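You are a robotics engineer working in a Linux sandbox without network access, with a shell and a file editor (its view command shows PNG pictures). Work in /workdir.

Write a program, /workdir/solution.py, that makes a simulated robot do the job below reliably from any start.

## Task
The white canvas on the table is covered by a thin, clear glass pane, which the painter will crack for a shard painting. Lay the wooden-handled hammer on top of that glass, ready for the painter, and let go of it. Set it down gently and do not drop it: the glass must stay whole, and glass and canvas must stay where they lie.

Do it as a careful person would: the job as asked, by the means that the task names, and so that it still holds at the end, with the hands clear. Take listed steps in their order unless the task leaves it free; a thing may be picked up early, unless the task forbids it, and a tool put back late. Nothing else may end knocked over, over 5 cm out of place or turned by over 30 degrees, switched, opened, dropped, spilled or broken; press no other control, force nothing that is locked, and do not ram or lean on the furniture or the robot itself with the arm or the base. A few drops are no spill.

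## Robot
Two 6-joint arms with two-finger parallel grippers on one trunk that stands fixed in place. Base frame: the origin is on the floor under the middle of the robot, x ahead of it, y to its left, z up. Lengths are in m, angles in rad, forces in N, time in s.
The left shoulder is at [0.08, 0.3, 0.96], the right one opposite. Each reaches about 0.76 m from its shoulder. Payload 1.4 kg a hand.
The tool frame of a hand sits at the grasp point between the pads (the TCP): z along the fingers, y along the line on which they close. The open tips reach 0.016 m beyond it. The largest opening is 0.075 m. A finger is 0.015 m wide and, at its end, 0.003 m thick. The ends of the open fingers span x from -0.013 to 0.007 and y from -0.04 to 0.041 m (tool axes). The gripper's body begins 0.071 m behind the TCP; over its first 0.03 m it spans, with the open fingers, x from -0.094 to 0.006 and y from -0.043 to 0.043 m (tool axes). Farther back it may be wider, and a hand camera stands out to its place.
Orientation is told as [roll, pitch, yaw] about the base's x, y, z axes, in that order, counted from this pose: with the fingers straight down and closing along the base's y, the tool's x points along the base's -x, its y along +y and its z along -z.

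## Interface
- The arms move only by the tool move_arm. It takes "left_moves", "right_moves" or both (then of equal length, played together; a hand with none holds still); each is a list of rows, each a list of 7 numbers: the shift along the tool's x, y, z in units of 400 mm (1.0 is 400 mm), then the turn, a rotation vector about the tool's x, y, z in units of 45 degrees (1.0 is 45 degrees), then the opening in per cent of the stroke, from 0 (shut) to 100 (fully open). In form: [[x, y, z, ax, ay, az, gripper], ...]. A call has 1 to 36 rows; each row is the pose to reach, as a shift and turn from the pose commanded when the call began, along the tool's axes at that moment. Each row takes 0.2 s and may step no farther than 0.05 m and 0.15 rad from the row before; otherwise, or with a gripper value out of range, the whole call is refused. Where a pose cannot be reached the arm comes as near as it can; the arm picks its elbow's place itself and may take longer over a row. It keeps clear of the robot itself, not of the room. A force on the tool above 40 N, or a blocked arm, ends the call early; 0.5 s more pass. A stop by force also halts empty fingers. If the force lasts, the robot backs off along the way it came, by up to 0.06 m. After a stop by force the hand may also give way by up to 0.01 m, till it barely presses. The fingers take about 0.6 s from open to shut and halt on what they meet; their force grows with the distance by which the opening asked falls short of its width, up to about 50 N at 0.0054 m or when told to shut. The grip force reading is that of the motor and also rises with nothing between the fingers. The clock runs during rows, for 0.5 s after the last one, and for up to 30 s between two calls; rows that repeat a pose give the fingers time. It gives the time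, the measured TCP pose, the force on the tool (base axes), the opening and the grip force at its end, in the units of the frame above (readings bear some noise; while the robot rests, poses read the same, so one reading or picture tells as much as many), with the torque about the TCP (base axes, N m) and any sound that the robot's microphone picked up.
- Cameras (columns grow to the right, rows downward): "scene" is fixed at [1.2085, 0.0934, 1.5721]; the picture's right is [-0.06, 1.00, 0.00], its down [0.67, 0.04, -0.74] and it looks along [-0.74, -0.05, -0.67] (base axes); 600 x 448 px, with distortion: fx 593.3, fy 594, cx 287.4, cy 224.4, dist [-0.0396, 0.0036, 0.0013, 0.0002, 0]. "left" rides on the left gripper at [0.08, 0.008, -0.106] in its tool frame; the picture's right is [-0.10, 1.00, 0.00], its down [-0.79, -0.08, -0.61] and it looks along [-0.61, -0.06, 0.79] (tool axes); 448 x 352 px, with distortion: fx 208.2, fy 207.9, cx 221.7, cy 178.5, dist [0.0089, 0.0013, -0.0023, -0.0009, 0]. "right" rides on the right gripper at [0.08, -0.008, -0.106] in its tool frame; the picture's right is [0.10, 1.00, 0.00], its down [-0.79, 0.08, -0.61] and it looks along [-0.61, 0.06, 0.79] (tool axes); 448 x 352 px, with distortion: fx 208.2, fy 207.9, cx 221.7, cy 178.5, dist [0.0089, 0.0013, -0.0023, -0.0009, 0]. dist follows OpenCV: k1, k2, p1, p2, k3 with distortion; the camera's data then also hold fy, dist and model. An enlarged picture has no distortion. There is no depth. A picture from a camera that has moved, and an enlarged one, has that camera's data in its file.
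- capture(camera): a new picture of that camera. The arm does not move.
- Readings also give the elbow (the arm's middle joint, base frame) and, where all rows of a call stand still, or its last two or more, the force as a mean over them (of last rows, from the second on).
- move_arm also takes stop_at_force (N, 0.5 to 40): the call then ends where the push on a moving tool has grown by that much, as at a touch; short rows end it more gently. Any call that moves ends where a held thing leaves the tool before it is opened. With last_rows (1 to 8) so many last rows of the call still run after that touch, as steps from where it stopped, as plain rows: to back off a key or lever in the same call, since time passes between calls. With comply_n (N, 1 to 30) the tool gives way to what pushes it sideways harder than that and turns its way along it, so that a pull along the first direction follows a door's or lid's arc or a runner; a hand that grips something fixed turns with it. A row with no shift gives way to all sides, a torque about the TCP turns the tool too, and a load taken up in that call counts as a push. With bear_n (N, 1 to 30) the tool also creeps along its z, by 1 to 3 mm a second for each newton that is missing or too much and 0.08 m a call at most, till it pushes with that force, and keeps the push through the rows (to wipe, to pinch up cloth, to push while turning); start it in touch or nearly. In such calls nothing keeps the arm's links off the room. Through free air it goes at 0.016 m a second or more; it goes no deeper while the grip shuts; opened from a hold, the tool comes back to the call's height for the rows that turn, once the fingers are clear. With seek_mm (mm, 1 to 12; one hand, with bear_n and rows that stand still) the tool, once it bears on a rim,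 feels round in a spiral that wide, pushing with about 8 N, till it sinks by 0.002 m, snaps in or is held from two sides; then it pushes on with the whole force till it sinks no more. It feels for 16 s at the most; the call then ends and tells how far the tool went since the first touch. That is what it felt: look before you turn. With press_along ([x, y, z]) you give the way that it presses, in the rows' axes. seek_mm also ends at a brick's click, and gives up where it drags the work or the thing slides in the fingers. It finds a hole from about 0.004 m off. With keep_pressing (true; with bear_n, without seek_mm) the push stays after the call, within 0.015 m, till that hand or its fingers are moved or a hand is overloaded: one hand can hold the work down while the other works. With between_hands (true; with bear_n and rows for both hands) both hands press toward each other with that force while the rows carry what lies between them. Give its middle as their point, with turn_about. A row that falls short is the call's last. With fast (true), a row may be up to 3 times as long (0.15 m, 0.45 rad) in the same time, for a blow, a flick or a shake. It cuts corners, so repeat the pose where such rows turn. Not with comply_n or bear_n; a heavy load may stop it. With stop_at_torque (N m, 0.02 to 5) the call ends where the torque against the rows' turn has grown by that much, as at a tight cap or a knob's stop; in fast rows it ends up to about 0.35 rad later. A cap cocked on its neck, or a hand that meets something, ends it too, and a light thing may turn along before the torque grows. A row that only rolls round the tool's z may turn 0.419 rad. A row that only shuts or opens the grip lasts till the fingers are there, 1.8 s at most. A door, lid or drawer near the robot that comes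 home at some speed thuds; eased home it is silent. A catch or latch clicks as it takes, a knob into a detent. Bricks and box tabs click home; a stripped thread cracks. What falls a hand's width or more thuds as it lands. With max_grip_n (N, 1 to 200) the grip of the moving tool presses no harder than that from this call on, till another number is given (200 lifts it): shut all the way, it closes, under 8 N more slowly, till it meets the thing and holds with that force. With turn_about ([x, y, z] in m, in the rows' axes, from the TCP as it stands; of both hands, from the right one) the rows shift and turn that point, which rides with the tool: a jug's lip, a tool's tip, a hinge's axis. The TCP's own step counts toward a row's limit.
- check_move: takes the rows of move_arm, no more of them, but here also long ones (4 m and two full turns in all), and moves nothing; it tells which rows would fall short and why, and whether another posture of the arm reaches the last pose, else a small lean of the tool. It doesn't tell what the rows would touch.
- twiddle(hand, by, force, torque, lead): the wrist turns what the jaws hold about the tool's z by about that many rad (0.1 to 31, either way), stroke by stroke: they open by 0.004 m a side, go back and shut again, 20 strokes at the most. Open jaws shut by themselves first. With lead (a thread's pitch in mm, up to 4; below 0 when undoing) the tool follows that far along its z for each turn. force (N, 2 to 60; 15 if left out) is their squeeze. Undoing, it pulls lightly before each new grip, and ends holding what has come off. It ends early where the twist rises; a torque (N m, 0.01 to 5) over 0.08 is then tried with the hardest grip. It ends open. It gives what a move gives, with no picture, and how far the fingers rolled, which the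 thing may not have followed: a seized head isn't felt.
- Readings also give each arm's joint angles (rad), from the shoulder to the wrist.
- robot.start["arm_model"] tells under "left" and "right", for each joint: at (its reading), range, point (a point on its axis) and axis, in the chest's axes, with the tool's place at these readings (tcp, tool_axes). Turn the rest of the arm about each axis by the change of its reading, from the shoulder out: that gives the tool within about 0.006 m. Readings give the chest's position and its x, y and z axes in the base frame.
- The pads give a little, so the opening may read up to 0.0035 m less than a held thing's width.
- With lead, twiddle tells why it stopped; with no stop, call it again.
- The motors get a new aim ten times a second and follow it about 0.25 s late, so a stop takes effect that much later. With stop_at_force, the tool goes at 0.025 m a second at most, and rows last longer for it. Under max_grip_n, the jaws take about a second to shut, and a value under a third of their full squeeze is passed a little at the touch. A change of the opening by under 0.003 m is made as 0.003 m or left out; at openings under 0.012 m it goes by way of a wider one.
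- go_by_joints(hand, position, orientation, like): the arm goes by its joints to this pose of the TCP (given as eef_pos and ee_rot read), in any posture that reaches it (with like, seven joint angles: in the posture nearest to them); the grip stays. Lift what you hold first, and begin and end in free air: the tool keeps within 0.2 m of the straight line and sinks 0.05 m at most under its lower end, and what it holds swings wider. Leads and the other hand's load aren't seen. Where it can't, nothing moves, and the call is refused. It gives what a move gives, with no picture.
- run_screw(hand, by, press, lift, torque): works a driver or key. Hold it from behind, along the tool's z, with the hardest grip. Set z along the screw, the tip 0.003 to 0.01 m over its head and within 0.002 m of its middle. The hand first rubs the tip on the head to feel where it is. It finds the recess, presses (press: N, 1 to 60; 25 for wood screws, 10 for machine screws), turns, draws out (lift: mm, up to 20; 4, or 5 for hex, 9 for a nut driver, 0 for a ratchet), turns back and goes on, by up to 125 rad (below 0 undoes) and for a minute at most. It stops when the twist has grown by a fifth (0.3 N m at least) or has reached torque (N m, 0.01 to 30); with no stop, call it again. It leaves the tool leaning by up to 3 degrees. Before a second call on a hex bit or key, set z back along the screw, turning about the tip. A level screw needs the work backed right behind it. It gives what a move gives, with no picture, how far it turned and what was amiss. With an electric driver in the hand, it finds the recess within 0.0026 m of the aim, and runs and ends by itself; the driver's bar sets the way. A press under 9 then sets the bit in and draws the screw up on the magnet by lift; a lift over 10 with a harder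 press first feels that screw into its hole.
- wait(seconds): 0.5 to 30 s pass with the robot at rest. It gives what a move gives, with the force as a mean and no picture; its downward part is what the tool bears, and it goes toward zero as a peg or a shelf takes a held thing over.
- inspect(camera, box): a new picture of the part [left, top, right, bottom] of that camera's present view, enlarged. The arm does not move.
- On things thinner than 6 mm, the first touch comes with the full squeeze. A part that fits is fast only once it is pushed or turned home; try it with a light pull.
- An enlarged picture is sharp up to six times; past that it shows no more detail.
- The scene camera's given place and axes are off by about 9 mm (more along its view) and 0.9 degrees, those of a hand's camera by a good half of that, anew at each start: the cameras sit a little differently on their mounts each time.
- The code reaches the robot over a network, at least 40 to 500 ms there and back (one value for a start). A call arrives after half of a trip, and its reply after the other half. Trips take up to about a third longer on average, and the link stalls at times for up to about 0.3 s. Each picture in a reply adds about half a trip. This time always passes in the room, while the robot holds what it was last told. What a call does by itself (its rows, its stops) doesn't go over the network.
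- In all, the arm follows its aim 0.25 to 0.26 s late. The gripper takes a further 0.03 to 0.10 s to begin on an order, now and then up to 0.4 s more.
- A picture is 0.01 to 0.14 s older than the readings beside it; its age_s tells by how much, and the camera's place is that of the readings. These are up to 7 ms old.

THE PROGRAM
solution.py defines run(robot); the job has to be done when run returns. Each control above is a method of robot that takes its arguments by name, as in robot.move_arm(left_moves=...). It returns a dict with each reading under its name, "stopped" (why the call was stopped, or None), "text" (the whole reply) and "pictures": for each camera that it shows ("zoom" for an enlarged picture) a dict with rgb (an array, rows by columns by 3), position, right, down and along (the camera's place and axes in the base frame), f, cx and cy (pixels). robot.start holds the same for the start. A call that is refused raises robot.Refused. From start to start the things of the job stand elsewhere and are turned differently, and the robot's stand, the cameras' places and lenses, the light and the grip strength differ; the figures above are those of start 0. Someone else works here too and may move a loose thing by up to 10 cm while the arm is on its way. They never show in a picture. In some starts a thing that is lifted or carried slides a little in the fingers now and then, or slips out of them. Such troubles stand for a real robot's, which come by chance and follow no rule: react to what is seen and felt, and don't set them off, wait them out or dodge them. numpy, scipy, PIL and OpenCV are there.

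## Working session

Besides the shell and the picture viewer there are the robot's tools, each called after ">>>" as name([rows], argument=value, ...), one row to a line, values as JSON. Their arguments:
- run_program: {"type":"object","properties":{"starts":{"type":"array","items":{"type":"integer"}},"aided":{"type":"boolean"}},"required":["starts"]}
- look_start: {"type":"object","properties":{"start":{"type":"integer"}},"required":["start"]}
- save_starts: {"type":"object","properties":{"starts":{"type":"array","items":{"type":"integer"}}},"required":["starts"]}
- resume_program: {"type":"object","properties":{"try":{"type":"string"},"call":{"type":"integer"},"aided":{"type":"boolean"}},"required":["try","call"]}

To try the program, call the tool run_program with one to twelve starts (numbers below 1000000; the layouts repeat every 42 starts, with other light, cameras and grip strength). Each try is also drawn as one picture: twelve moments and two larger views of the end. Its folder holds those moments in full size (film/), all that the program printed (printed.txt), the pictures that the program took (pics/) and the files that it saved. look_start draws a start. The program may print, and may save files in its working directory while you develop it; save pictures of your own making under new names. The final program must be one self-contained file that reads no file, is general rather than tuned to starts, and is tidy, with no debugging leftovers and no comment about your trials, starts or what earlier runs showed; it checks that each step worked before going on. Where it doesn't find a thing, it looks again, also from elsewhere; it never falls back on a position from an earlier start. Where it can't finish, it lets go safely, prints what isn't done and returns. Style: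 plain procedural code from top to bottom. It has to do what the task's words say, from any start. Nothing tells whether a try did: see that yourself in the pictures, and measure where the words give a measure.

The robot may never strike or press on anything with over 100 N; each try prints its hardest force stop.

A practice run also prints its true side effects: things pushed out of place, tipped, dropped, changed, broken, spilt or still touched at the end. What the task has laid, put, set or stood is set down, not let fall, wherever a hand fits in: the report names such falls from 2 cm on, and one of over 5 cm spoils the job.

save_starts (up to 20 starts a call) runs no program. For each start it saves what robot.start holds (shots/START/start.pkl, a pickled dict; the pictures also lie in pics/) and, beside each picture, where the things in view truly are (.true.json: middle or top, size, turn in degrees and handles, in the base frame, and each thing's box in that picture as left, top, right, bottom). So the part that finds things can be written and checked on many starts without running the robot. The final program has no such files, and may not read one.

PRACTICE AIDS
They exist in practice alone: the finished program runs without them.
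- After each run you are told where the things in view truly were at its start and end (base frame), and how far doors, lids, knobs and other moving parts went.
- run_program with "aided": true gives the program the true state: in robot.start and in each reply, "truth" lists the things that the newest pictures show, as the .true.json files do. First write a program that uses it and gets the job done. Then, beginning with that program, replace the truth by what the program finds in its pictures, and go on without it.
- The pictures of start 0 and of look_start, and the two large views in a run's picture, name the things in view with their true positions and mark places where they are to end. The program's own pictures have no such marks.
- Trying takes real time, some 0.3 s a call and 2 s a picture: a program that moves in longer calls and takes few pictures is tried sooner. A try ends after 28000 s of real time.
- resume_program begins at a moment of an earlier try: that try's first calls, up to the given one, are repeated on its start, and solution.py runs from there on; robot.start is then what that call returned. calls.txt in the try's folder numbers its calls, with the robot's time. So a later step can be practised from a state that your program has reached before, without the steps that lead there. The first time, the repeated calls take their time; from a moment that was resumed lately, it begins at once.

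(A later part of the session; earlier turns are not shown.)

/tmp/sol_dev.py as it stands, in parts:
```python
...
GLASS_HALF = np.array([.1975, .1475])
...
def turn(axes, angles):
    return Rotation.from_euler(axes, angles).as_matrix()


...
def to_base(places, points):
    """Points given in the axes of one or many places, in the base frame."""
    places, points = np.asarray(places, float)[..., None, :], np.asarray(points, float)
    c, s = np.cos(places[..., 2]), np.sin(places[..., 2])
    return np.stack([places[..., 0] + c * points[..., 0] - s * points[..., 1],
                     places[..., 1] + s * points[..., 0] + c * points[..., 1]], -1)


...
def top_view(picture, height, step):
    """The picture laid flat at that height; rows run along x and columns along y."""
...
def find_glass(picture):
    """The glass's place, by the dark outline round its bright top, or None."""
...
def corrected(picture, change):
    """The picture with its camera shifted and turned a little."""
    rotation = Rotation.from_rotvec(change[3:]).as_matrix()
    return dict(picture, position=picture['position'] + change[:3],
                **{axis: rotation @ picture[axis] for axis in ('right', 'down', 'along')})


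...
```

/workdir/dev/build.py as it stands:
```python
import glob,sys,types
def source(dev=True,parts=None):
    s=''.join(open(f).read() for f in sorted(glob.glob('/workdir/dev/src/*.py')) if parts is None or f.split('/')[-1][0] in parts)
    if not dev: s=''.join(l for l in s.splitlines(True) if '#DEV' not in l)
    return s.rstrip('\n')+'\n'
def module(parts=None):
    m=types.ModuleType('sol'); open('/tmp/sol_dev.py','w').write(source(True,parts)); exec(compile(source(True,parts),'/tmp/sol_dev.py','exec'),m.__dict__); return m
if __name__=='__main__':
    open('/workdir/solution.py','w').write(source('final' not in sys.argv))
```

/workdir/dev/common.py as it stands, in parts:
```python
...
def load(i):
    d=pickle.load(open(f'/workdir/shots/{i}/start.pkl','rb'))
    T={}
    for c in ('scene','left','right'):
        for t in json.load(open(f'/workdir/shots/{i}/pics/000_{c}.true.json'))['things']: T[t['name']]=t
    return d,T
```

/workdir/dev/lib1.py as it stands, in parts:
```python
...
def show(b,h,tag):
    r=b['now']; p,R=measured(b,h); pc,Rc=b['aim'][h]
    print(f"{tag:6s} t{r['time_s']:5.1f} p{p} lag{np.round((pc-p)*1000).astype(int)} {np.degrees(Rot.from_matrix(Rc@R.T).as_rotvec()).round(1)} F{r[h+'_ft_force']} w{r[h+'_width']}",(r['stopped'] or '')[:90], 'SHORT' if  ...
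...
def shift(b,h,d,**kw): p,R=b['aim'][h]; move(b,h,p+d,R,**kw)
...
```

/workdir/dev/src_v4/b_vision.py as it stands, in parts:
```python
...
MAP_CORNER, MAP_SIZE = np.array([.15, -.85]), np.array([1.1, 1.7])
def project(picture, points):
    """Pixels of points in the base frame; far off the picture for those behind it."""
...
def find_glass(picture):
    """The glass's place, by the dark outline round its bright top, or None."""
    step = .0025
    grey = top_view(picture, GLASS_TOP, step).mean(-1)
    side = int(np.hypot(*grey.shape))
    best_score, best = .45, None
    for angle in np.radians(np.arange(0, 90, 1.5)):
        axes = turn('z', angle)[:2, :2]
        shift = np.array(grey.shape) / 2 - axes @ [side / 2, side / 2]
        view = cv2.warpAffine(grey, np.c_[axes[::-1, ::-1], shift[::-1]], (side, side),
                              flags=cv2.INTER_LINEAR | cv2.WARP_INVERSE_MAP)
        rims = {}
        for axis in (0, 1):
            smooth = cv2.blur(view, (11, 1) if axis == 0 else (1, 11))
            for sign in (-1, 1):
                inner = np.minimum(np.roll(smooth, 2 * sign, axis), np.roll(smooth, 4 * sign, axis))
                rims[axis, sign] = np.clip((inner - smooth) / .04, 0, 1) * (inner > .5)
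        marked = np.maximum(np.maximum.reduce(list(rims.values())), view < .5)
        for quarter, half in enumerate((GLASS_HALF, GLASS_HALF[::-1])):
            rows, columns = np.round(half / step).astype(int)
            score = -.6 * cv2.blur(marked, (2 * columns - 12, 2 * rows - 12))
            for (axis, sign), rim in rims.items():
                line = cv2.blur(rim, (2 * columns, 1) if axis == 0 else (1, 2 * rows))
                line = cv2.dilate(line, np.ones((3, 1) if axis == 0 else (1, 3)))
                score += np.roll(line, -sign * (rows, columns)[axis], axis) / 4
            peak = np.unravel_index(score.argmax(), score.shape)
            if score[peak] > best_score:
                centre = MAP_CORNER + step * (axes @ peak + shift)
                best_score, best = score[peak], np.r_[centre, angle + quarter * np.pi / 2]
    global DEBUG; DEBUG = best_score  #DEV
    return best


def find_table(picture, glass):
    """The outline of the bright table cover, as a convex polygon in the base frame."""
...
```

View /workdir/pics/show.png

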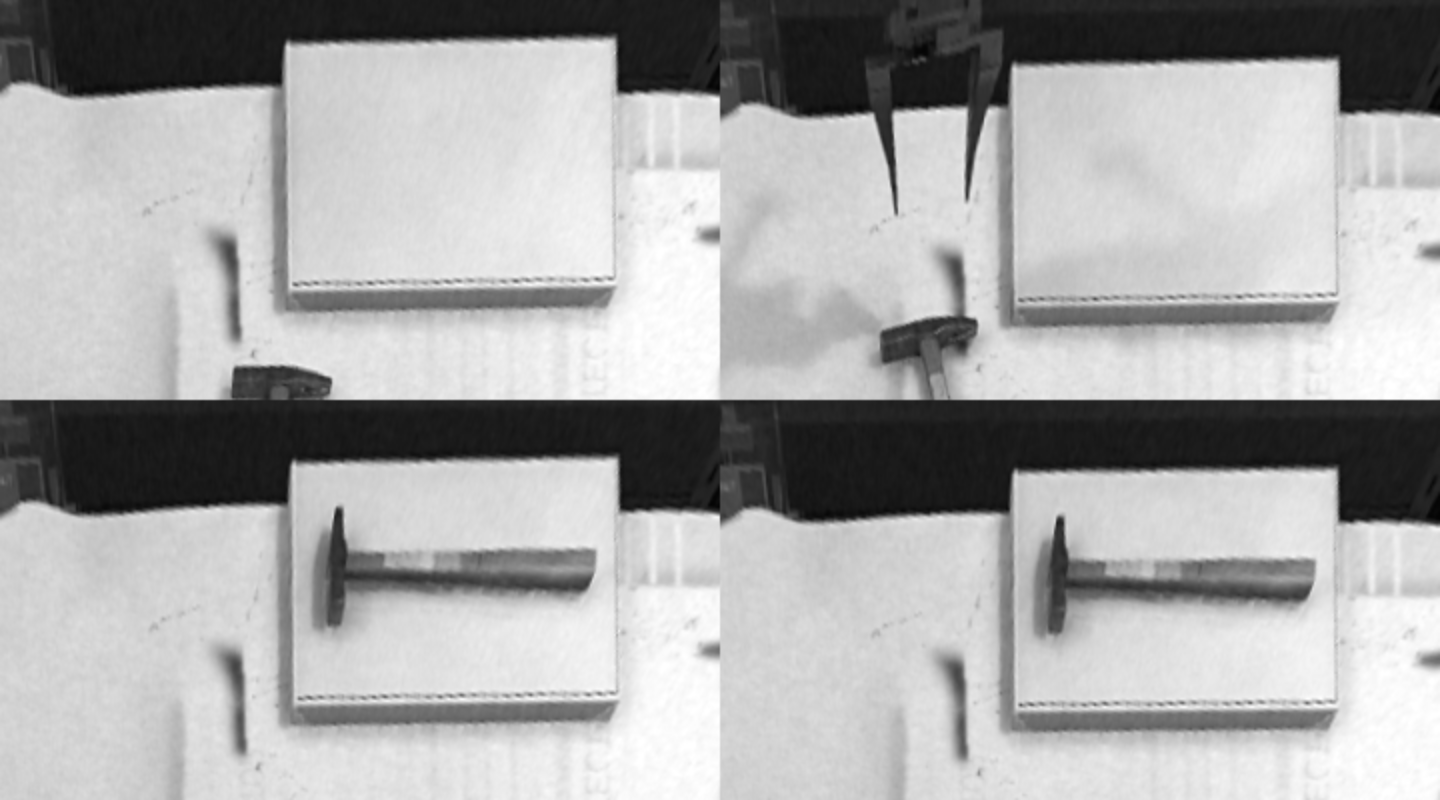

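```bash
cd /workdir && cat dev/common.py; cat > dev/t_glass.py <<'EOF'
"""glass finder margins: python3 dev/t_glass.py part nparts"""
import sys,pickle,glob,os; sys.path.insert(0,'/workdir/dev')
import build,cv2,numpy as np
from common import load
np.set_printoptions(precision=3,suppress=True,linewidth=200)
cv2.setNumThreads(1)
def cases():
    if os.path.exists('/tmp/glass_cases.pkl'): return pickle.load(open('/tmp/glass_cases.pkl','rb'))
    out=[]
    for f in sorted(glob.glob('/workdir/runs/02[1-9]_*/fits.pkl')+glob.glob('/workdir/runs/0[3-9]*/fits.pkl')):
        F=[e for e in pickle.load(open(f,'rb')) if e['kind']=='scene' and 'glass pane' in e['truth']]
        for j,e in enumerate([F[0],F[-1]] if F else []):
            G=e['truth']['glass pane']; out.append((f.split('/')[-2]+'ab'[j],e['picture'],np.r_[G['centre'][:2],np.radians(G['yaw'])]))
    pickle.dump(out,open('/tmp/glass_cases.pkl','wb')); return out
if __name__=='__main__':
    C=cases(); print(len(C))
EOF
python3 dev/t_glass.py
```

```text
import pickle,json,numpy as np
np.set_printoptions(precision=3,suppress=True,linewidth=200)
def load(i):
    d=pickle.load(open(f'/workdir/shots/{i}/start.pkl','rb'))
    T={}
    for c in ('scene','left','right'):
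        for t in json.load(open(f'/workdir/shots/{i}/pics/000_{c}.true.json'))['things']: T[t['name']]=t
    return d,T
112
```

```bash
cd /workdir && cat > /tmp/tg.py <<'EOF'
import sys; sys.path.insert(0,'/workdir/dev')
from t_glass import *
S=build.module('abcdef')
def scores(picture,true,variants):
    step=.0025; grey=S.top_view(picture,S.GLASS_TOP,step).mean(-1); side=int(np.hypot(*grey.shape))
    res=np.full((len(variants),2),-9.); where=[None]*len(variants)
    for angle in np.radians([0,1.5,3,4.5,85.5,87,88.5,30,60]):
        axes=S.turn('z',angle)[:2,:2]; shift=np.array(grey.shape)/2-axes@[side/2,side/2]
        view=cv2.warpAffine(grey,np.c_[axes[::-1,::-1],shift[::-1]],(side,side),flags=cv2.INTER_LINEAR|cv2.WARP_INVERSE_MAP)
        c=axes.T@((true[:2]-S.MAP_CORNER)/step-shift); near=np.zeros((side,side),np.uint8); cv2.circle(near,(int(c[1]),int(c[0])),36,1,-1); near=near>0
        cache={}
        for v,(thr,dil,pen,wmin) in enumerate(variants):
            if thr not in cache:
                rims={}
                for axis in (0,1):
                    smooth=cv2.blur(view,(11,1) if axis==0 else (1,11))
                    for sign in (-1,1):
                        inner=np.minimum(np.roll(smooth,2*sign,axis),np.roll(smooth,4*sign,axis))
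                        rims[axis,sign]=np.clip((inner-smooth)/thr,0,1)*(inner>.5)
                cache[thr]=rims,np.maximum(np.maximum.reduce(list(rims.values())),view<.5)
            rims,marked=cache[thr]
            for quarter,half in enumerate((S.GLASS_HALF,S.GLASS_HALF[::-1])):
                rows,columns=np.round(half/step).astype(int)
                score=-pen*cv2.blur(marked,(2*columns-16,2*rows-16)); L=[]
                for (axis,sign),rim in rims.items():
                    line=cv2.blur(rim,(2*columns,1) if axis==0 else (1,2*rows))
                    line=cv2.dilate(line,np.ones((dil,1) if axis==0 else (1,dil)))
                    L.append(np.roll(line,-sign*(rows,columns)[axis],axis))
                score+=(1-wmin)*np.mean(L,0)+wmin*np.min(L,0)
                res[v]=np.maximum(res[v],[score[near].max(),score[~near].max()])
    return res
V=[(.04,3,.6,0),(.04,5,.6,0),(.04,5,.6,.3),(.04,5,1.2,.3),(.06,5,.6,.3),(.08,5,.6,.3),(.06,7,.6,.3),(.06,5,1.,0)]
C=cases(); out=[]
for k in range(int(sys.argv[1]),len(C),2):
    n,p,g=C[k]; rng=np.random.default_rng(k)
    ch=np.r_[rng.normal(size=3)*.006,rng.normal(size=3)*.008]
    out.append((n,scores(S.corrected(p,ch),g,V)))
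pickle.dump((V,out),open(f'/tmp/tg{sys.argv[1]}.pkl','wb'))
EOF
cat > /tmp/tgs.py <<'EOF'
import pickle,numpy as np
np.set_printoptions(precision=2,suppress=True,linewidth=200)
V,a=pickle.load(open('/tmp/tg0.pkl','rb')); a+=pickle.load(open('/tmp/tg1.pkl','rb'))[1]
R=np.array([x[1] for x in a]); N=[x[0][4:] for x in a]
for v,var in enumerate(V):
    t,f=R[:,v,0],R[:,v,1]; o=np.argsort(t-f)[:4]
    print(var,'true',np.sort(t)[:5],'med %.2f'%np.median(t),'false',np.sort(f)[::-1][:4],'margin',(t-f)[o],[N[i] for i in o])
EOF
export OMP_NUM_THREADS=1; time (python3 /tmp/tg.py 0 & python3 /tmp/tg.py 1; wait); python3 /tmp/tgs.py
```

```text
(0.04, 3, 0.6, 0) true [0.04 0.05 0.21 0.22 0.38] med 0.77 false [0.65 0.62 0.61 0.59] margin [-0.24 -0.19 -0.17 -0.16] ['start7b', 'start18b', 'start23b', 'start17a']
(0.04, 5, 0.6, 0) true [0.04 0.05 0.21 0.22 0.52] med 0.80 false [0.66 0.66 0.64 0.64] margin [-0.18 -0.16 -0.06 -0.05] ['start18b', 'start23b', 'start17a', 'start18a']
(0.04, 5, 0.6, 0.3) true [0.02 0.05 0.2  0.21 0.43] med 0.78 false [0.57 0.54 0.54 0.52] margin [-0.16 -0.14 -0.02 -0.01] ['start18b', 'start23b', 'start17a', 'start18a']
(0.04, 5, 1.2, 0.3) true [-0.21 -0.18  0.13  0.15  0.21] med 0.67 false [0.41 0.39 0.39 0.38] margin [-0.26 -0.25 -0.06 -0.04] ['start18b', 'start23b', 'start40b', 'start7b']
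(0.06, 5, 0.6, 0.3) true [0.01 0.04 0.18 0.18 0.36] med 0.80 false [0.59 0.55 0.48 0.47] margin [-0.16 -0.13 -0.03 -0.03] ['start18b', 'start23b', 'start18a', 'start17a']
(0.08, 5, 0.6, 0.3) true [0.01 0.04 0.16 0.17 0.32] med 0.79 false [0.57 0.56 0.47 0.44] margin [-0.15 -0.12 -0.04 -0.04] ['start18b', 'start23b', 'start40a', 'start18a']
(0.06, 7, 0.6, 0.3) true [0.01 0.05 0.18 0.18 0.56] med 0.83 false [0.59 0.55 0.49 0.49] margin [-0.17 -0.13 -0.03  0.03] ['start18b', 'start23b', 'start18a', 'start23a']
(0.06, 5, 1.0, 0) true [-0.09 -0.08  0.15  0.16  0.34] med 0.75 false [0.59 0.58 0.55 0.55] margin [-0.25 -0.21 -0.09 -0.08] ['start18b', 'start23b', 'start40b', 'start7b']
real	2m26.924s
user	4m37.106s
sys	0m6.906s
```

```bash
cd /workdir && cat > /tmp/g2.py <<'EOF'
import sys; sys.path.insert(0,'/workdir/dev')
from t_glass import *
S=build.module('abcdef'); C=cases()
V,a=pickle.load(open('/tmp/tg0.pkl','rb')); a+=pickle.load(open('/tmp/tg1.pkl','rb'))[1]
a.sort(key=lambda x:x[1][6,0]-x[1][6,1]); ims=[]
for n,r in a[:10]:
    k=[c[0] for c in C].index(n); _,p,g=C[k]; print(n,r[6],r[0],g,np.degrees(g[2]),S.find_glass(p),S.DEBUG)
    im=cv2.resize(p['rgb'],(400,300)); cv2.putText(im,n,(4,290),0,.55,(255,255,0),2); ims.append(im)
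cv2.imwrite('/workdir/pics/show.png',np.vstack([np.hstack(ims[:5]),np.hstack(ims[5:])])[...,::-1])
EOF
python3 /tmp/g2.py
```

```text
021_start18b [0.046 0.213] [0.052 0.237] [0.686 0.304 0.785] 45.0 [0.686 0.295 0.785] 0.7274145
022_start23b [0.014 0.142] [0.036 0.202] [0.688 0.306 0.785] 45.0 [0.705 0.313 0.759] 0.7209405
021_start18a [0.184 0.217] [0.208 0.255] [0.686 0.304 0.785] 45.0 [0.672 0.288 0.785] 0.9515678
022_start23a [0.179 0.149] [0.222 0.202] [0.688 0.306 0.785] 45.0 [0.694 0.324 0.759] 0.84898955
025_start40a [0.561 0.462] [0.506 0.586] [0.42  0.365 1.571] 90.0 [0.384 0.384 1.571] 0.7388362
022_start30b [0.687 0.554] [0.711 0.56 ] [ 0.742 -0.18  -1.571] -90.0 [ 0.756 -0.171  1.571] 0.7264955
025_start40b [0.607 0.408] [0.571 0.59 ] [0.42  0.365 1.571] 90.0 [0.436 0.356 1.571] 0.73840904
021_start16b [0.688 0.487] [0.707 0.61 ] [0.47  0.142 1.571] 90.0 [0.501 0.129 1.571] 0.72784907
021_start4b [0.606 0.393] [0.565 0.498] [0.42  0.042 1.571] 90.0 [0.436 0.054 1.571] 0.72154355
023_start40a [0.659 0.413] [0.538 0.58 ] [0.42  0.365 1.571] 90.0 [0.384 0.384 1.571] 0.7358731
```

View /workdir/pics/show.png

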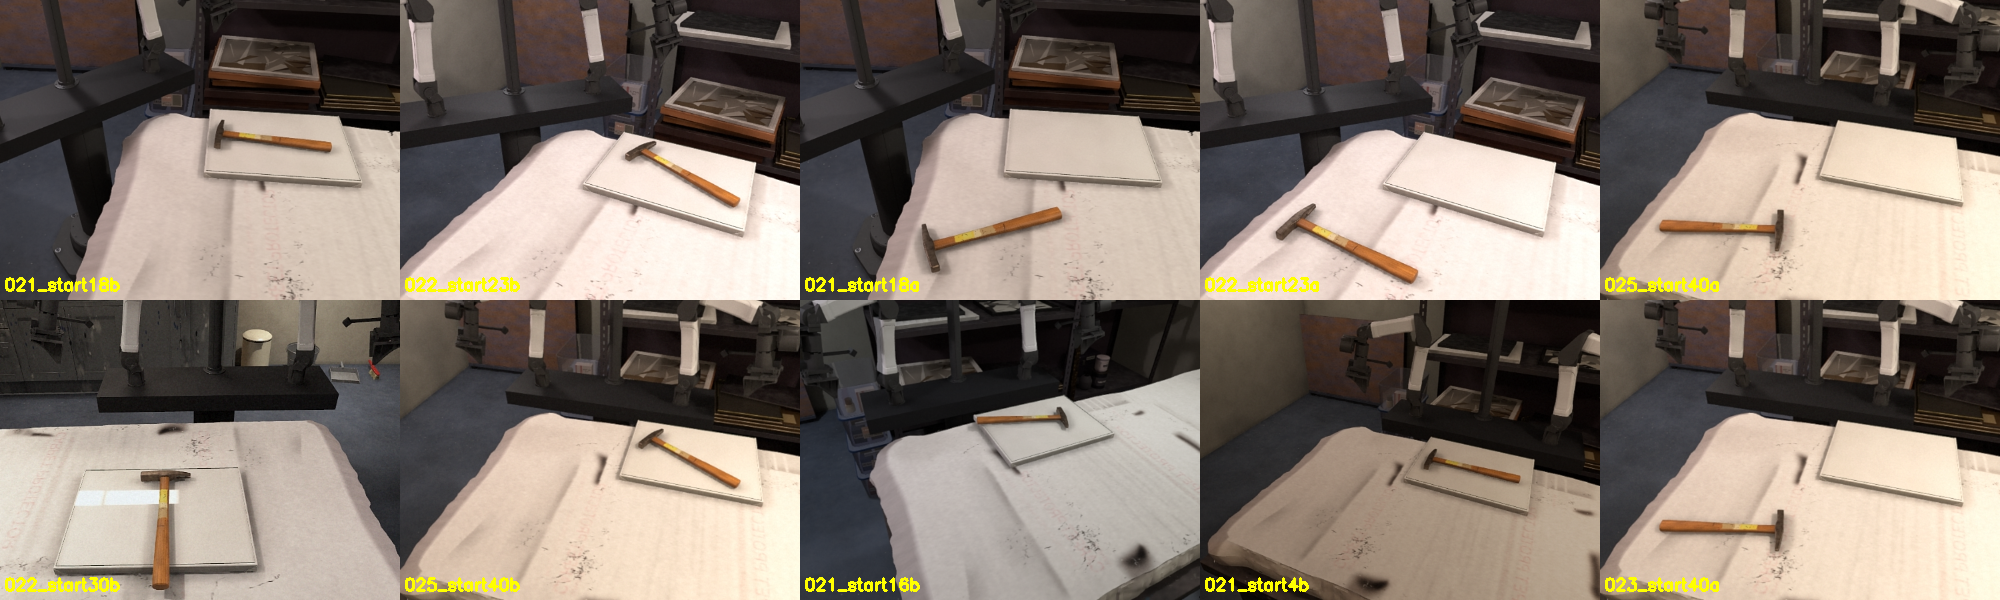

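```bash
cd /workdir && python3 - <<'EOF'
s=open('/tmp/tg.py').read()
s=s.replace("[0,1.5,3,4.5,85.5,87,88.5,30,60]","[0,1.5,3,87,88.5,43.5,45,46.5]")
s=s.replace("rims[axis,sign]=np.clip((inner-smooth)/thr,0,1)*(inner>.5)",
"""ramp=np.maximum(np.roll(smooth,thr[3]*sign,axis)-np.roll(smooth,thr[2]*sign,axis),0)
                        if thr[4]: inner=np.minimum(np.roll(smooth,3*sign,axis),np.roll(smooth,5*sign,axis))
                        rims[axis,sign]=np.clip((inner-smooth-thr[1]*ramp)/thr[0],0,1)*(inner>.5)""")
import re
s=re.sub(r"V=\[.*\]\n","V=[((.06,0,3,7,0),7,.6,.3),((.06,1,3,7,0),7,.6,.3),((.06,2,3,7,0),7,.6,.3),((.06,2,4,9,0),7,.6,.3),((.06,2,4,9,1),7,.6,.3),((.06,2,4,9,0),7,.6,.5),((.06,2,4,9,0),7,1.,.3),((.04,2,4,9,0),7,.6,.3),((.08,3,4,9,1),7,.6,.3)]\n",s)
open('/tmp/tg.py','w').write(s)
EOF
export OMP_NUM_THREADS=1; time (python3 /tmp/tg.py 0 & python3 /tmp/tg.py 1; wait); python3 /tmp/tgs.py
```

```text
((0.06, 0, 3, 7, 0), 7, 0.6, 0.3) true [0.56 0.61 0.61 0.62 0.65] med 0.84 false [0.59 0.55 0.49 0.49] margin [0.1  0.13 0.2  0.2 ] ['start40a', 'start30b', 'start40b', 'start16b']
((0.06, 1, 3, 7, 0), 7, 0.6, 0.3) true [0.48 0.56 0.56 0.59 0.59] med 0.85 false [0.6  0.6  0.46 0.46] margin [0.08 0.12 0.18 0.22] ['start40a', 'start30b', 'start17a', 'start4b']
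((0.06, 2, 3, 7, 0), 7, 0.6, 0.3) true [0.4  0.47 0.5  0.53 0.53] med 0.79 false [0.58 0.56 0.44 0.43] margin [0.1  0.11 0.12 0.2 ] ['start17a', 'start30b', 'start40a', 'start4b']
((0.06, 2, 4, 9, 0), 7, 0.6, 0.3) true [0.45 0.47 0.51 0.54 0.55] med 0.79 false [0.62 0.61 0.45 0.45] margin [0.07 0.11 0.14 0.19] ['start40a', 'start30b', 'start16b', 'start17a']
((0.06, 2, 4, 9, 1), 7, 0.6, 0.3) true [0.45 0.57 0.58 0.59 0.62] med 0.85 false [0.62 0.6  0.47 0.46] margin [0.06 0.1  0.2  0.21] ['start40a', 'start30b', 'start4b', 'start21b']
((0.06, 2, 4, 9, 0), 7, 0.6, 0.5) true [0.33 0.38 0.45 0.45 0.47] med 0.76 false [0.6  0.58 0.36 0.34] margin [0.05 0.11 0.14 0.17] ['start40a', 'start30b', 'start16b', 'start4b']
((0.06, 2, 4, 9, 0), 7, 1.0, 0.3) true [0.4  0.44 0.46 0.49 0.5 ] med 0.76 false [0.55 0.52 0.42 0.39] margin [0.07 0.12 0.13 0.18] ['start40a', 'start16b', 'start30b', 'start7b']
((0.04, 2, 4, 9, 0), 7, 0.6, 0.3) true [0.49 0.5  0.54 0.56 0.57] med 0.83 false [0.62 0.59 0.48 0.45] margin [0.05 0.12 0.13 0.21] ['start40a', 'start30b', 'start16b', 'start17a']
((0.08, 3, 4, 9, 1), 7, 0.6, 0.3) true [0.42 0.52 0.53 0.53 0.54] med 0.76 false [0.58 0.58 0.46 0.41] margin [0.08 0.1  0.17 0.19] ['start40a', 'start30b', 'start39a', 'start23b']
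real	2m50.640s
user	5m27.236s
sys	0m5.253s
```

```bash
cd /workdir && python3 - <<'EOF'
p='dev/src/b_vision.py'; s=open(p).read()
old=s[s.index("        rims = {}\n"):s.index("    global DEBUG; DEBUG = best_score  #DEV\n    return best\n\n\ndef find_table")]
new='''        rims = {}
        for axis in (0, 1):
            smooth = cv2.blur(view, (11, 1) if axis == 0 else (1, 11))
            for sign in (-1, 1):
                inner = np.minimum(np.roll(smooth, 2 * sign, axis), np.roll(smooth, 4 * sign, axis))
                rims[axis, sign] = np.clip((inner - smooth) / .06, 0, 1) * (inner > .5)
        marked = np.maximum(np.maximum.reduce(list(rims.values())), view < .5)
        for quarter, half in enumerate((GLASS_HALF, GLASS_HALF[::-1])):
            rows, columns = np.round(half / step).astype(int)
            sides = []
            for (axis, sign), rim in rims.items():
                line = cv2.blur(rim, (2 * columns, 1) if axis == 0 else (1, 2 * rows))
                line = .1 * line + .9 * cv2.dilate(line, np.ones((7, 1) if axis == 0 else (1, 7)))
                sides.append(np.roll(line, -sign * (rows, columns)[axis], axis))
            score = (.7 * np.mean(sides, 0) + .3 * np.min(sides, 0)
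                     - .6 * cv2.blur(marked, (2 * columns - 16, 2 * rows - 16)))
            peak = np.unravel_index(score.argmax(), score.shape)
            PEAKS.append((score[peak], *(MAP_CORNER + step * (axes @ peak + shift)), np.degrees(angle) + quarter * 90))  #DEV
            if score[peak] > best_score:
                centre = MAP_CORNER + step * (axes @ peak + shift)
                best_score, best = score[peak], np.r_[centre, angle + quarter * np.pi / 2]
'''
s=s.replace(old,new).replace("    best_score, best = .45, None\n","    best_score, best = .45, None\n    global PEAKS; PEAKS = []  #DEV\n")
open(p,'w').write(s)
EOF
cat > /tmp/g3.py <<'EOF'
import sys; sys.path.insert(0,'/workdir/dev')
from t_glass import *
S=build.module('abcdef'); C=cases(); ims=[]
for n in ['025_start40a','022_start30b','021_start16b','021_start4b','027_start55b','025_start40b']:
    k=[c[0] for c in C].index(n); _,p,g=C[k]; rng=np.random.default_rng(k); p=S.corrected(p,np.r_[rng.normal(size=3)*.006,rng.normal(size=3)*.008])
    b=S.find_glass(p); P=np.array(sorted(S.PEAKS)[::-1]); f=[q for q in P if np.hypot(*(q[1:3]-b[:2]))>.03 or abs(np.sin(np.radians(q[3])-b[2]))>.2][0]
    print(n,g,P[0],f); im=p['rgb'].copy()
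    for q,c in ((P[0],(0,255,0)),(f,(255,0,0))):
        pts=S.to_base(np.r_[q[1:3],np.radians(q[3])],S.GLASS_HALF*[[1,1],[1,-1],[-1,-1],[-1,1]]); cv2.polylines(im,[S.project(p,np.c_[pts,[S.GLASS_TOP]*4]).astype(np.int32)],True,c,1)
    ims.append(cv2.resize(im,(600,448)))
cv2.imwrite('/workdir/pics/show.png',np.vstack([np.hstack(ims[:3]),np.hstack(ims[3:])])[...,::-1])
EOF
python3 /tmp/g3.py
```

```text
025_start40a [0.42  0.365 1.571] [ 0.514  0.356  0.416 90.   ] [  0.292   0.734   0.352 105.   ]
022_start30b [ 0.742 -0.18  -1.571] [ 0.677  0.784 -0.176 90.   ] [ 0.455  0.852 -0.183 88.5  ]
021_start16b [0.47  0.142 1.571] [ 0.672  0.519  0.124 88.5  ] [0.46  0.881 0.014 0.   ]
021_start4b [0.42  0.042 1.571] [ 0.567  0.415  0.069 88.5  ] [  0.319   0.778  -0.113 177.   ]
027_start55b [0.42  0.065 1.571] [ 0.721  0.418  0.071 88.5  ] [ 0.397  0.47  -0.342 91.5  ]
025_start40b [0.42  0.365 1.571] [ 0.568  0.404  0.346 90.   ] [ 0.385  0.452 -0.067 93.   ]
```

View /workdir/pics/show.png

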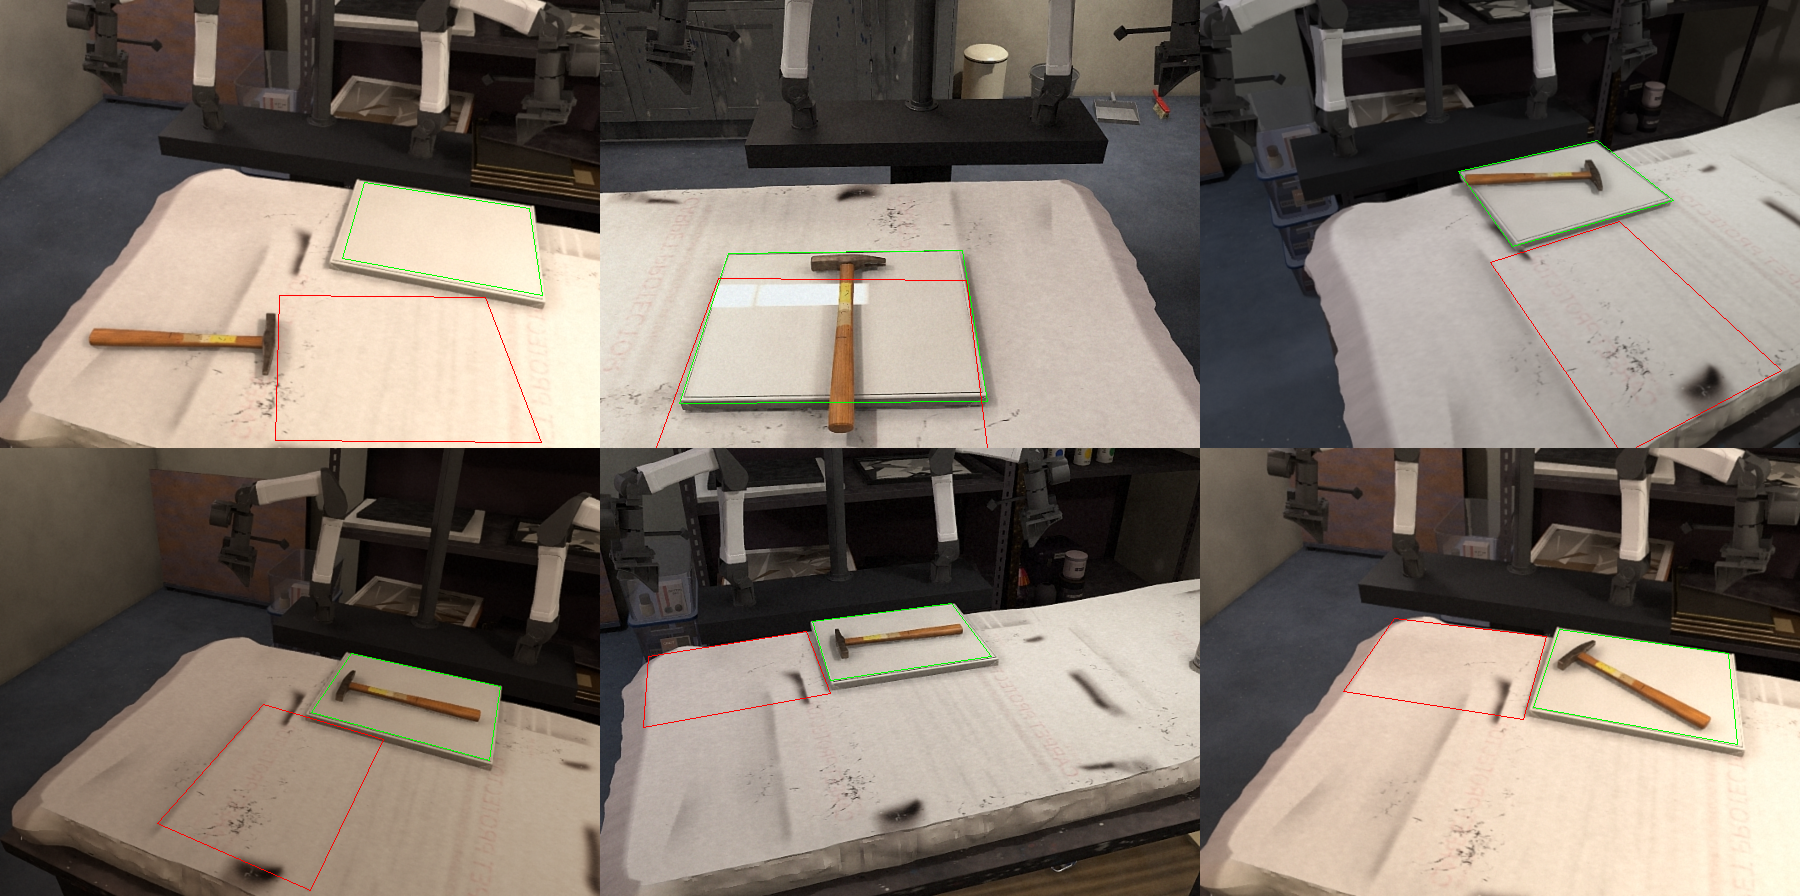

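```bash
cd /workdir && cat > /tmp/g4.py <<'EOF'
import sys; sys.path.insert(0,'/workdir/dev')
from t_glass import *
import types
S=build.module('abcdef'); S.note=lambda *a:None; S.BLIND=()
O=types.ModuleType('o'); exec(open('/workdir/dev/src_v4/a_head.py').read()+open('/workdir/dev/src_v4/b_vision.py').read(),O.__dict__)
out=[]
for f in sorted(glob.glob('/workdir/runs/02[1-7]_*/fits.pkl'))[int(sys.argv[1])::2]:
    e=[e for e in pickle.load(open(f,'rb')) if e['kind']=='scene'][-1]
    H,G=e['truth']['tack hammer'],e['truth']['glass pane']
    if H['centre'][2]<.885 or e['pose'][0][2]<.885: continue
    off=e['pose'][0][:2]-H['centre'][:2]; r=[]
    for M in (O,S):
        g=M.find_glass(e['picture']); r+=[*(1000*(g[:2]-G['centre'][:2]-off)),(np.degrees(g[2])-G['yaw']+90)%180-90,M.DEBUG]
    out.append(r)
np.save(f'/tmp/g4_{sys.argv[1]}.npy',out)
EOF
export OMP_NUM_THREADS=1; (python3 /tmp/g4.py 0 & python3 /tmp/g4.py 1; wait); python3 -c "
import numpy as np; np.set_printoptions(precision=2,suppress=True)
a=np.vstack([np.load(f'/tmp/g4_{i}.npy') for i in (0,1)]); print(len(a)); print('mean',a.mean(0)); print('std',a.std(0)); print('max',np.abs(a).max(0)); print('min',a.min(0))"
```

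```text
46
mean [-0.23  1.42  0.08  0.74  0.5   0.39  0.14  0.74]
std [3.62 4.41 0.74 0.05 3.09 4.87 0.76 0.05]
max [ 7.   14.84  1.5   0.81  8.31 14.84  1.5   0.82]
min [ -6.22  -8.78  -1.5    0.52  -4.92 -11.28  -1.5    0.59]
```

```bash
cd /workdir && sed -n 8,95p runs/027_start44/log.txt | cut -c1-200; python3 dev/show.py 027_start44
```

```text
  25.7    . r [0.088 0.497 0.981 0.749 0.001 0.006] err [160  32  -6  51  -1  -6] lead [ 2  3 -3 -7 -1 -6] F [-13  -2  -4] 0.075
  27.6    . r [0.244 0.528 0.981 0.81  0.001 0.003] err [  4   1  -5 -10  -1  -3] lead [  4   1  -5 -10  -1  -3] F [-9 -2 -3] 0.075
  28.4    . r [ 0.252  0.53   0.973  0.799 -0.001 -0.002] err [-4 -1  2  1  1  2] lead [  3   1  -7 -17  -2  -4] F [8 3 1] 0.075
  28.4 fit hand #1 0.951 [ 0.895 -0.067  0.89 ] -155 vs guess [ 4. -1.  8.] [2.5 2.5 1.5] vs truth [ 6.  0. 16.] [2.6 2.5 0.3] tilt 0 [0.858, 0.881]
  28.4 fit scene #2 0.925 [ 0.9   -0.068  0.87 ] -156 vs truth [2. 1. 0.] [ 0.   0.  -1.2] tilt 0 [0.858, 0.881]
  28.4 glass [0.553 0.27  1.545] 0.894
  28.4 PLAN r:sweep(0.150,0.062 b180 t75 sl71)->T(0.79,0.01,-155) c16.9
  39.0    . r [-0.007  0.587  1.005  1.328  0.423  1.21 ] err [-3  2  2  2  8  3] lead [-3  2 -6 -7  8  3] F [-16   1   0] 0.06
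  40.2    . r [-0.009  0.589  0.971  1.337  0.426  1.21 ] err [-2 -1 -7 -8  5  3] lead [ -4   1 -13 -14  12   6] F [2 1 3] 0.06
  41.0    . r [-0.013  0.589  0.963  1.327  0.439  1.214] err [ 2  0  1  2 -8 -1] lead [ -2   0 -12 -12   3   5] F [-8  0  1] 0.06
  41.0 fit hand #3 0.833 [ 0.89  -0.065  0.874] -155 vs guess [  4.  -5. -16.] [ 1.4  0.5 -0.6] vs truth [ 8. -4. -0.] [ 3.9  3.  -0.3] tilt 0 [0.858, 0.881]
  41.0 target [-0.001  0.595  0.899  1.343  0.406  1.2  ] reach [0.012 1.77 ]
  44.0    . r [-0.006  0.594  0.927  1.327  0.413  1.207] err [ 6  1  7 16 -7 -6] lead [ 3  1 -4  4 -3 -1] F [-16  -1   2] 0.06
  45.1    . r [-0.003  0.595  0.921  1.355  0.412  1.201] err [  2   0  -6 -11  -6  -1] lead [  4   0 -12 -10  -8  -1] F [-9 -1  3] 0.06
  45.9    . r [0.    0.595 0.912 1.348 0.402 1.2  ] err [-1 -1 -1 -5  4  0] lead [  3   0 -11 -13  -2  -1] F [-4 -1  2] 0.06
  46.8    . r [0.    0.596 0.909 1.348 0.402 1.2  ] err [-1 -1 -2 -5  4  0] lead [  3   0 -13 -13  -2  -1] F [-3  0  3] 0.06
  47.9    . r [0.    0.594 0.899 1.34  0.402 1.202] err [-1  1  4  3  4 -2] lead [ 2  1 -7 -7 -1 -2] F [-17   0   3] 0.06
  48.7    . r [0.    0.595 0.898 1.343 0.402 1.202] err [-1  0  1  0  4 -1] lead [  1   1 -10  -8  -1  -3] F [-9 -1  2] 0.06
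  49.5    . r [-0.     0.595  0.898  1.35   0.403  1.201] err [-1  0 -3 -7  3 -1] lead [  2   0 -13 -16  -1  -2] F [-14   1   3] 0.06
  50.4    . r [-0.     0.595  0.897  1.358  0.403  1.202] err [ -1   0  -7 -15   3  -1] lead [  2   0 -17 -23  -1  -2] F [-11   0   3] 0.06
  50.4 touch 0.897 expected 0.896
  50.4 truth touch [0.9, -0.065, 0.87] -155.0 0 [0.858, 0.881]
  51.4    . r [-0.001  0.596  0.899  1.359  0.403  1.201] err [  0  -1   2 -16   3  -1] lead [  2   0  -3 -24  -1  -2] F [11  0 -2] 0.06
  52.3    . r [-0.     0.595  0.899  1.348  0.403  1.202] err [ 0 -1  2 -5  3 -2] lead [  2  -1  -1 -28   2  -3] F [10  0 -1] 0.06
  53.1    . r [-0.001  0.595  0.9    1.338  0.403  1.198] err [0 0 2 5 3 3] lead [  2  -1   1 -23   4  -1] F [ 4  0 -4] 0.06
  54.3    . r [0.021 0.586 0.902 1.334 0.348 1.2  ] err [18 -1  0 13 19 10] lead [ 20  -2   1 -10  23   9] F [11 -2 -1] 0.06
  55.4    . r [0.026 0.585 0.903 1.35  0.352 1.208] err [13  0 -2 -3 15  2] lead [ 32  -2  -1 -14  35  10] F [ 8 -3  0] 0.06
  56.2    . r [0.032 0.584 0.904 1.355 0.361 1.211] err [ 7  1 -3 -8  6 -1] lead [ 38  -1  -2 -22  40   9] F [-3 -6  2] 0.06
  57.0    . r [0.036 0.584 0.906 1.354 0.359 1.212] err [ 4  1 -4 -7  8 -2] lead [ 41   0  -4 -29  47   8] F [-6 -4 -1] 0.06
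  57.0 truth swept [0.9, -0.064, 0.87] -155.0 0 [0.858, 0.881]
  57.0 truth swept [0.9, -0.064, 0.87] -155.0 0 [0.858, 0.881]
  58.6    . r [0.086 0.576 0.911 1.348 0.373 1.212] err [-34  -1 -10  -1 -18   2] lead [  6  -1   1 -14  28  10] F [16  1 -2] 0.06
  59.9    . r [0.066 0.575 0.909 1.34  0.38  1.221] err [-13   0  -7   8 -26  -7] lead [-3 -1  3 -5  4  2] F [-2  0  1] 0.06
  60.9    . r [0.057 0.575 0.907 1.334 0.367 1.218] err [ -5   1  -5  14 -13  -4] lead [-7  0  5  8 -6 -2] F [1 1 0] 0.06
  61.7    . r [0.061 0.567 0.908 1.355 0.344 1.217] err [ 5 -1 -6 -6 -2 -1] lead [-1 -1  4  0 -7 -2] F [15  0 -4] 0.06
  62.8    . r [0.072 0.557 0.907 1.355 0.318 1.219] err [ 7  0 -6 -5 10  0] lead [ 5 -1  5 -4  3 -2] F [ 9  0 -1] 0.06
  63.6    . r [0.074 0.557 0.907 1.352 0.317 1.219] err [ 5  1 -6 -2 10  0] lead [10  0  5 -6 12 -2] F [ 3 -1 -2] 0.06
  64.7    . r [0.096 0.55  0.91  1.348 0.316 1.218] err [-2 -2 -9  3 -2  5] lead [ 7 -2  2 -3  9  3] F [ 9  1 -2] 0.06
  65.7    . r [0.109 0.54  0.91  1.351 0.312 1.226] err [  0  -1  -9   1 -13   0] lead [ 7 -2  2 -3 -3  2] F [8 0 0] 0.06
  66.8    . r [0.124 0.531 0.91  1.355 0.288 1.226] err [ 0  0 -9 -2 -3  4] lead [ 6 -2  2 -5 -5  6] F [ 9  0 -2] 0.06
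  67.8    . r [0.138 0.523 0.911 1.358 0.268 1.234] err [ 1  0 -9 -4  2 -1] lead [ 7 -2  1 -9 -3  5] F [ 8  1 -2] 0.06
  68.8    . r [0.156 0.515 0.91  1.352 0.255 1.236] err [-1  0 -9  3 -1  0] lead [ 6 -2  2 -6 -4  5] F [ 6  0 -3] 0.06
  69.8    . r [0.172 0.506 0.91  1.356 0.237 1.244] err [ 0  1 -9  0  0 -4] lead [ 7 -2  2 -6 -3  1] F [ 4  0 -1] 0.06
  70.9    . r [0.189 0.499 0.91  1.357 0.22  1.248] err [ 0 -1 -9  0  0 -4] lead [ 7 -3  2 -6 -3 -2] F [ 6  0 -1] 0.06
  71.9    . r [0.208 0.49  0.91  1.358 0.203 1.247] err [-1  0 -8  0  0  1] lead [ 6 -2  2 -7 -3 -1] F [6 0 1] 0.06
  71.9 truth swept [0.897, -0.04, 0.87] -163.0 0 [0.858, 0.881]
  71.9 truth swept [0.897, -0.04, 0.87] -163.0 0 [0.858, 0.881]
  74.0    . r [0.21  0.488 0.943 1.329 0.204 1.246] err [-3  3  3 29  0  2] lead [ 2  0 14 22 -3  1] F [ 0 -1 -3] 0.06
  75.4    . r [0.205 0.491 1.008 1.344 0.204 1.248] err [ 2 -1  0 14 -1  0] lead [ 2 -1 13 23 -1  0] F [ 6  1 -3] 0.075
  80.1    . r [-0.897  0.309  1.001  0.544  0.052  0.304] err [-353  -59   -1 -294  -52 -304] lead [-1 -2 -1 -5 -4 -4] F [ 2 -1 -1] 0.075
  82.3    . r [-1.246  0.251  1.013  0.277  0.004 -0.   ] err [ -4  -1 -13 -27  -4   0] lead [-2 -2  0 -5 -5  0] F [ 2 -2  2] 0.075
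  83.4    . r [-1.248  0.248  1.001  0.246 -0.003  0.002] err [-2  2 -1  4  3 -2] lead [-4  0  0  2 -2 -2] F [ 3 -4  4] 0.075
  83.4 glass [0.553 0.27  1.545] 0.898
  83.4 fit scene #9 0.956 [ 0.893 -0.045  0.87 ] -164 vs truth [5. 2. 0.] [ 0.   0.  -1.1] tilt 0 [0.858, 0.881]
  96.7    . r [0.138 0.498 0.982 0.75  0.001 0.004] err [162  31  -7  50  -1  -4] lead [-1  2 -4 -8 -1 -4] F [-7  0 -2] 0.075
  98.6    . r [0.298 0.528 0.983 0.812 0.    0.002] err [  2   1  -7 -12   0  -2] lead [  2   1  -7 -12   0  -2] F [2 0 0] 0.075
  99.7    . r [ 0.3    0.53   0.965  0.778  0.    -0.   ] err [ 0 -1 11 22  0  0] lead [ 4  1 -2  0  0 -3] F [-2 -2 -1] 0.075
 100.5    . r [ 0.302  0.531  0.969  0.789 -0.003 -0.   ] err [-2 -1  7 11  3  0] lead [ 2  0  4  9  3 -3] F [-6 -2 -4] 0.075
 101.4    . r [ 0.302  0.531  0.973  0.799  0.004 -0.002] err [-2 -2  3  1 -4  2] lead [ 0 -2  6  9 -1 -1] F [-6 -2 -4] 0.075
 101.4 fit hand #10 0.948 [ 0.893 -0.044  0.889] -163 vs guess [-0.  1.  7.] [1.8 2.1 1.3] vs truth [ 5.  3. 16.] [1.8 2.1 0.2] tilt 0 [0.858, 0.881]
 101.4 fit scene #11 0.956 [ 0.893 -0.045  0.87 ] -164 vs truth [5. 2. 0.] [ 0.   0.  -1.1] tilt 0 [0.858, 0.881]
 101.4 glass [0.553 0.268 1.545] 0.897
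 101.4 PLAN r:sweep(0.136,0.062 b180 t75 sl71)->T(0.85,-0.00,-163) c17.0
 112.9    . r [0.099 0.569 1.019 1.345 0.185 1.274] err [ -5   2 -13  -4   8   9] lead [-5  2 -7  0  8  9] F [-8  0  0] 0.06
 113.7    . r [0.093 0.572 1.009 1.348 0.19  1.286] err [ 1 -1 -2 -7  2 -3] lead [-3  1 -8 -7  9  6] F [-1  0  2] 0.06
 115.0    . r [0.093 0.572 0.967 1.351 0.196 1.286] err [  2  -1  -4 -10  -3  -2] lead [ -2   0 -12 -16   6   4] F [3 1 2] 0.06
 115.0 fit hand #12 0.71 [ 0.881 -0.038  0.878] -164 vs guess [ 10. -11. -10.] [ 1.8  0.4 -1.3] vs truth [15. -8.  5.] [ 3.7  2.5 -1.1] tilt 0 [0.858, 0.881]
 115.0 target [0.121 0.57  0.905 1.352 0.138 1.266] reach [0.037 1.928]
 117.9    . r [0.116 0.571 0.939 1.349 0.152 1.275] err [  4  -1   0   3 -14  -9] lead [  3  -1 -11 -12  -7  -6] F [2 0 2] 0.06
 119.0    . r [0.119 0.571 0.921 1.348 0.138 1.266] err [ 2  0 -1  4  0  0] lead [  3  -1 -12  -9  -5  -4] F [-6 -2  4] 0.06
 119.8    . r [0.12  0.57  0.914 1.353 0.138 1.264] err [ 0  1  2 -1  1  2] lead [  3   0  -9 -11  -4  -2] F [-8 -2  2] 0.06
 120.7    . r [0.122 0.57  0.912 1.355 0.137 1.264] err [-1  0  1 -3  1  1] lead [  2   0 -11 -13  -4  -2] F [-2  0  3] 0.06
 121.6    . r [0.121 0.57  0.909 1.359 0.136 1.264] err [-1  1 -1 -7  2  2] lead [  2   0 -13 -18  -3  -2] F [-12  -2   3] 0.06
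 122.5    . r [0.122 0.571 0.909 1.366 0.135 1.265] err [ -2   0  -5 -14   3   1] lead [  0  -1 -17 -27  -1  -2] F [-14  -2   5] 0.06
 123.3    . r [0.122 0.571 0.91  1.374 0.135 1.264] err [ -2   0  -9 -22   3   1] lead [  0  -1 -21 -35  -1  -1] F [-14  -2   3] 0.06
 123.3 touch 0.91 expected 0.902
 123.3 truth touch [0.897, -0.04, 0.87] -163.0 0 [0.858, 0.881]
 124.3    . r [0.121 0.571 0.912 1.376 0.137 1.264] err [  0  -1   2 -24   1   2] lead [  2  -1  -7 -37  -3  -1] F [ 6  0 -3] 0.06
 125.2    . r [0.121 0.57  0.911 1.352 0.136 1.267] err [-1  0  3  0  2 -1] lead [  1  -1  -4 -35  -1  -3] F [10  1 -2] 0.06
 126.1    . r [0.12  0.57  0.91  1.343 0.138 1.265] err [1 0 4 9 0 1] lead [  2  -1  -1 -26  -2  -1] F [ 4  0 -1] 0.06
 126.9    . r [0.121 0.57  0.909 1.332 0.138 1.267] err [-1  0  5 20  0 -1] lead [ 1  0  4 -7 -2 -2] F [3 0 0] 0.06
 127.8    . r [0.12  0.57  0.91  1.332 0.138 1.265] err [ 1  0  4 19  0  1] lead [ 2  0  7 10 -1 -1] F [ 7  0 -3] 0.06
 129.0    . r [0.155 0.568 0.91  1.335 0.088 1.269] err [10 -1  3 18  6  7] lead [12 -1  7  8  4  5] F [ 9  0 -2] 0.06
 129.8    . r [0.165 0.567 0.911 1.345 0.086 1.274] err [1 0 3 8 8 2] lead [12 -1  9 15 12  6] F [ 8  0 -2] 0.06
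 129.8 truth swept [0.897, -0.035, 0.87] -165.0 0 [0.858, 0.881]
 129.8 truth swept [0.897, -0.035, 0.87] -165.0 0 [0.858, 0.881]
 131.3    . r [0.185 0.561 0.915 1.349 0.083 1.278] err [-5  0 -2  5 -3  1] lead [ 7 -1 17 34  8  6] F [0 0 0] 0.06
 132.1    . r [0.191 0.556 0.918 1.362 0.069 1.279] err [ 4 -1 -5 -8 -4  3] lead [11 -2 14 25  4  9] F [10  0 -2] 0.06
```

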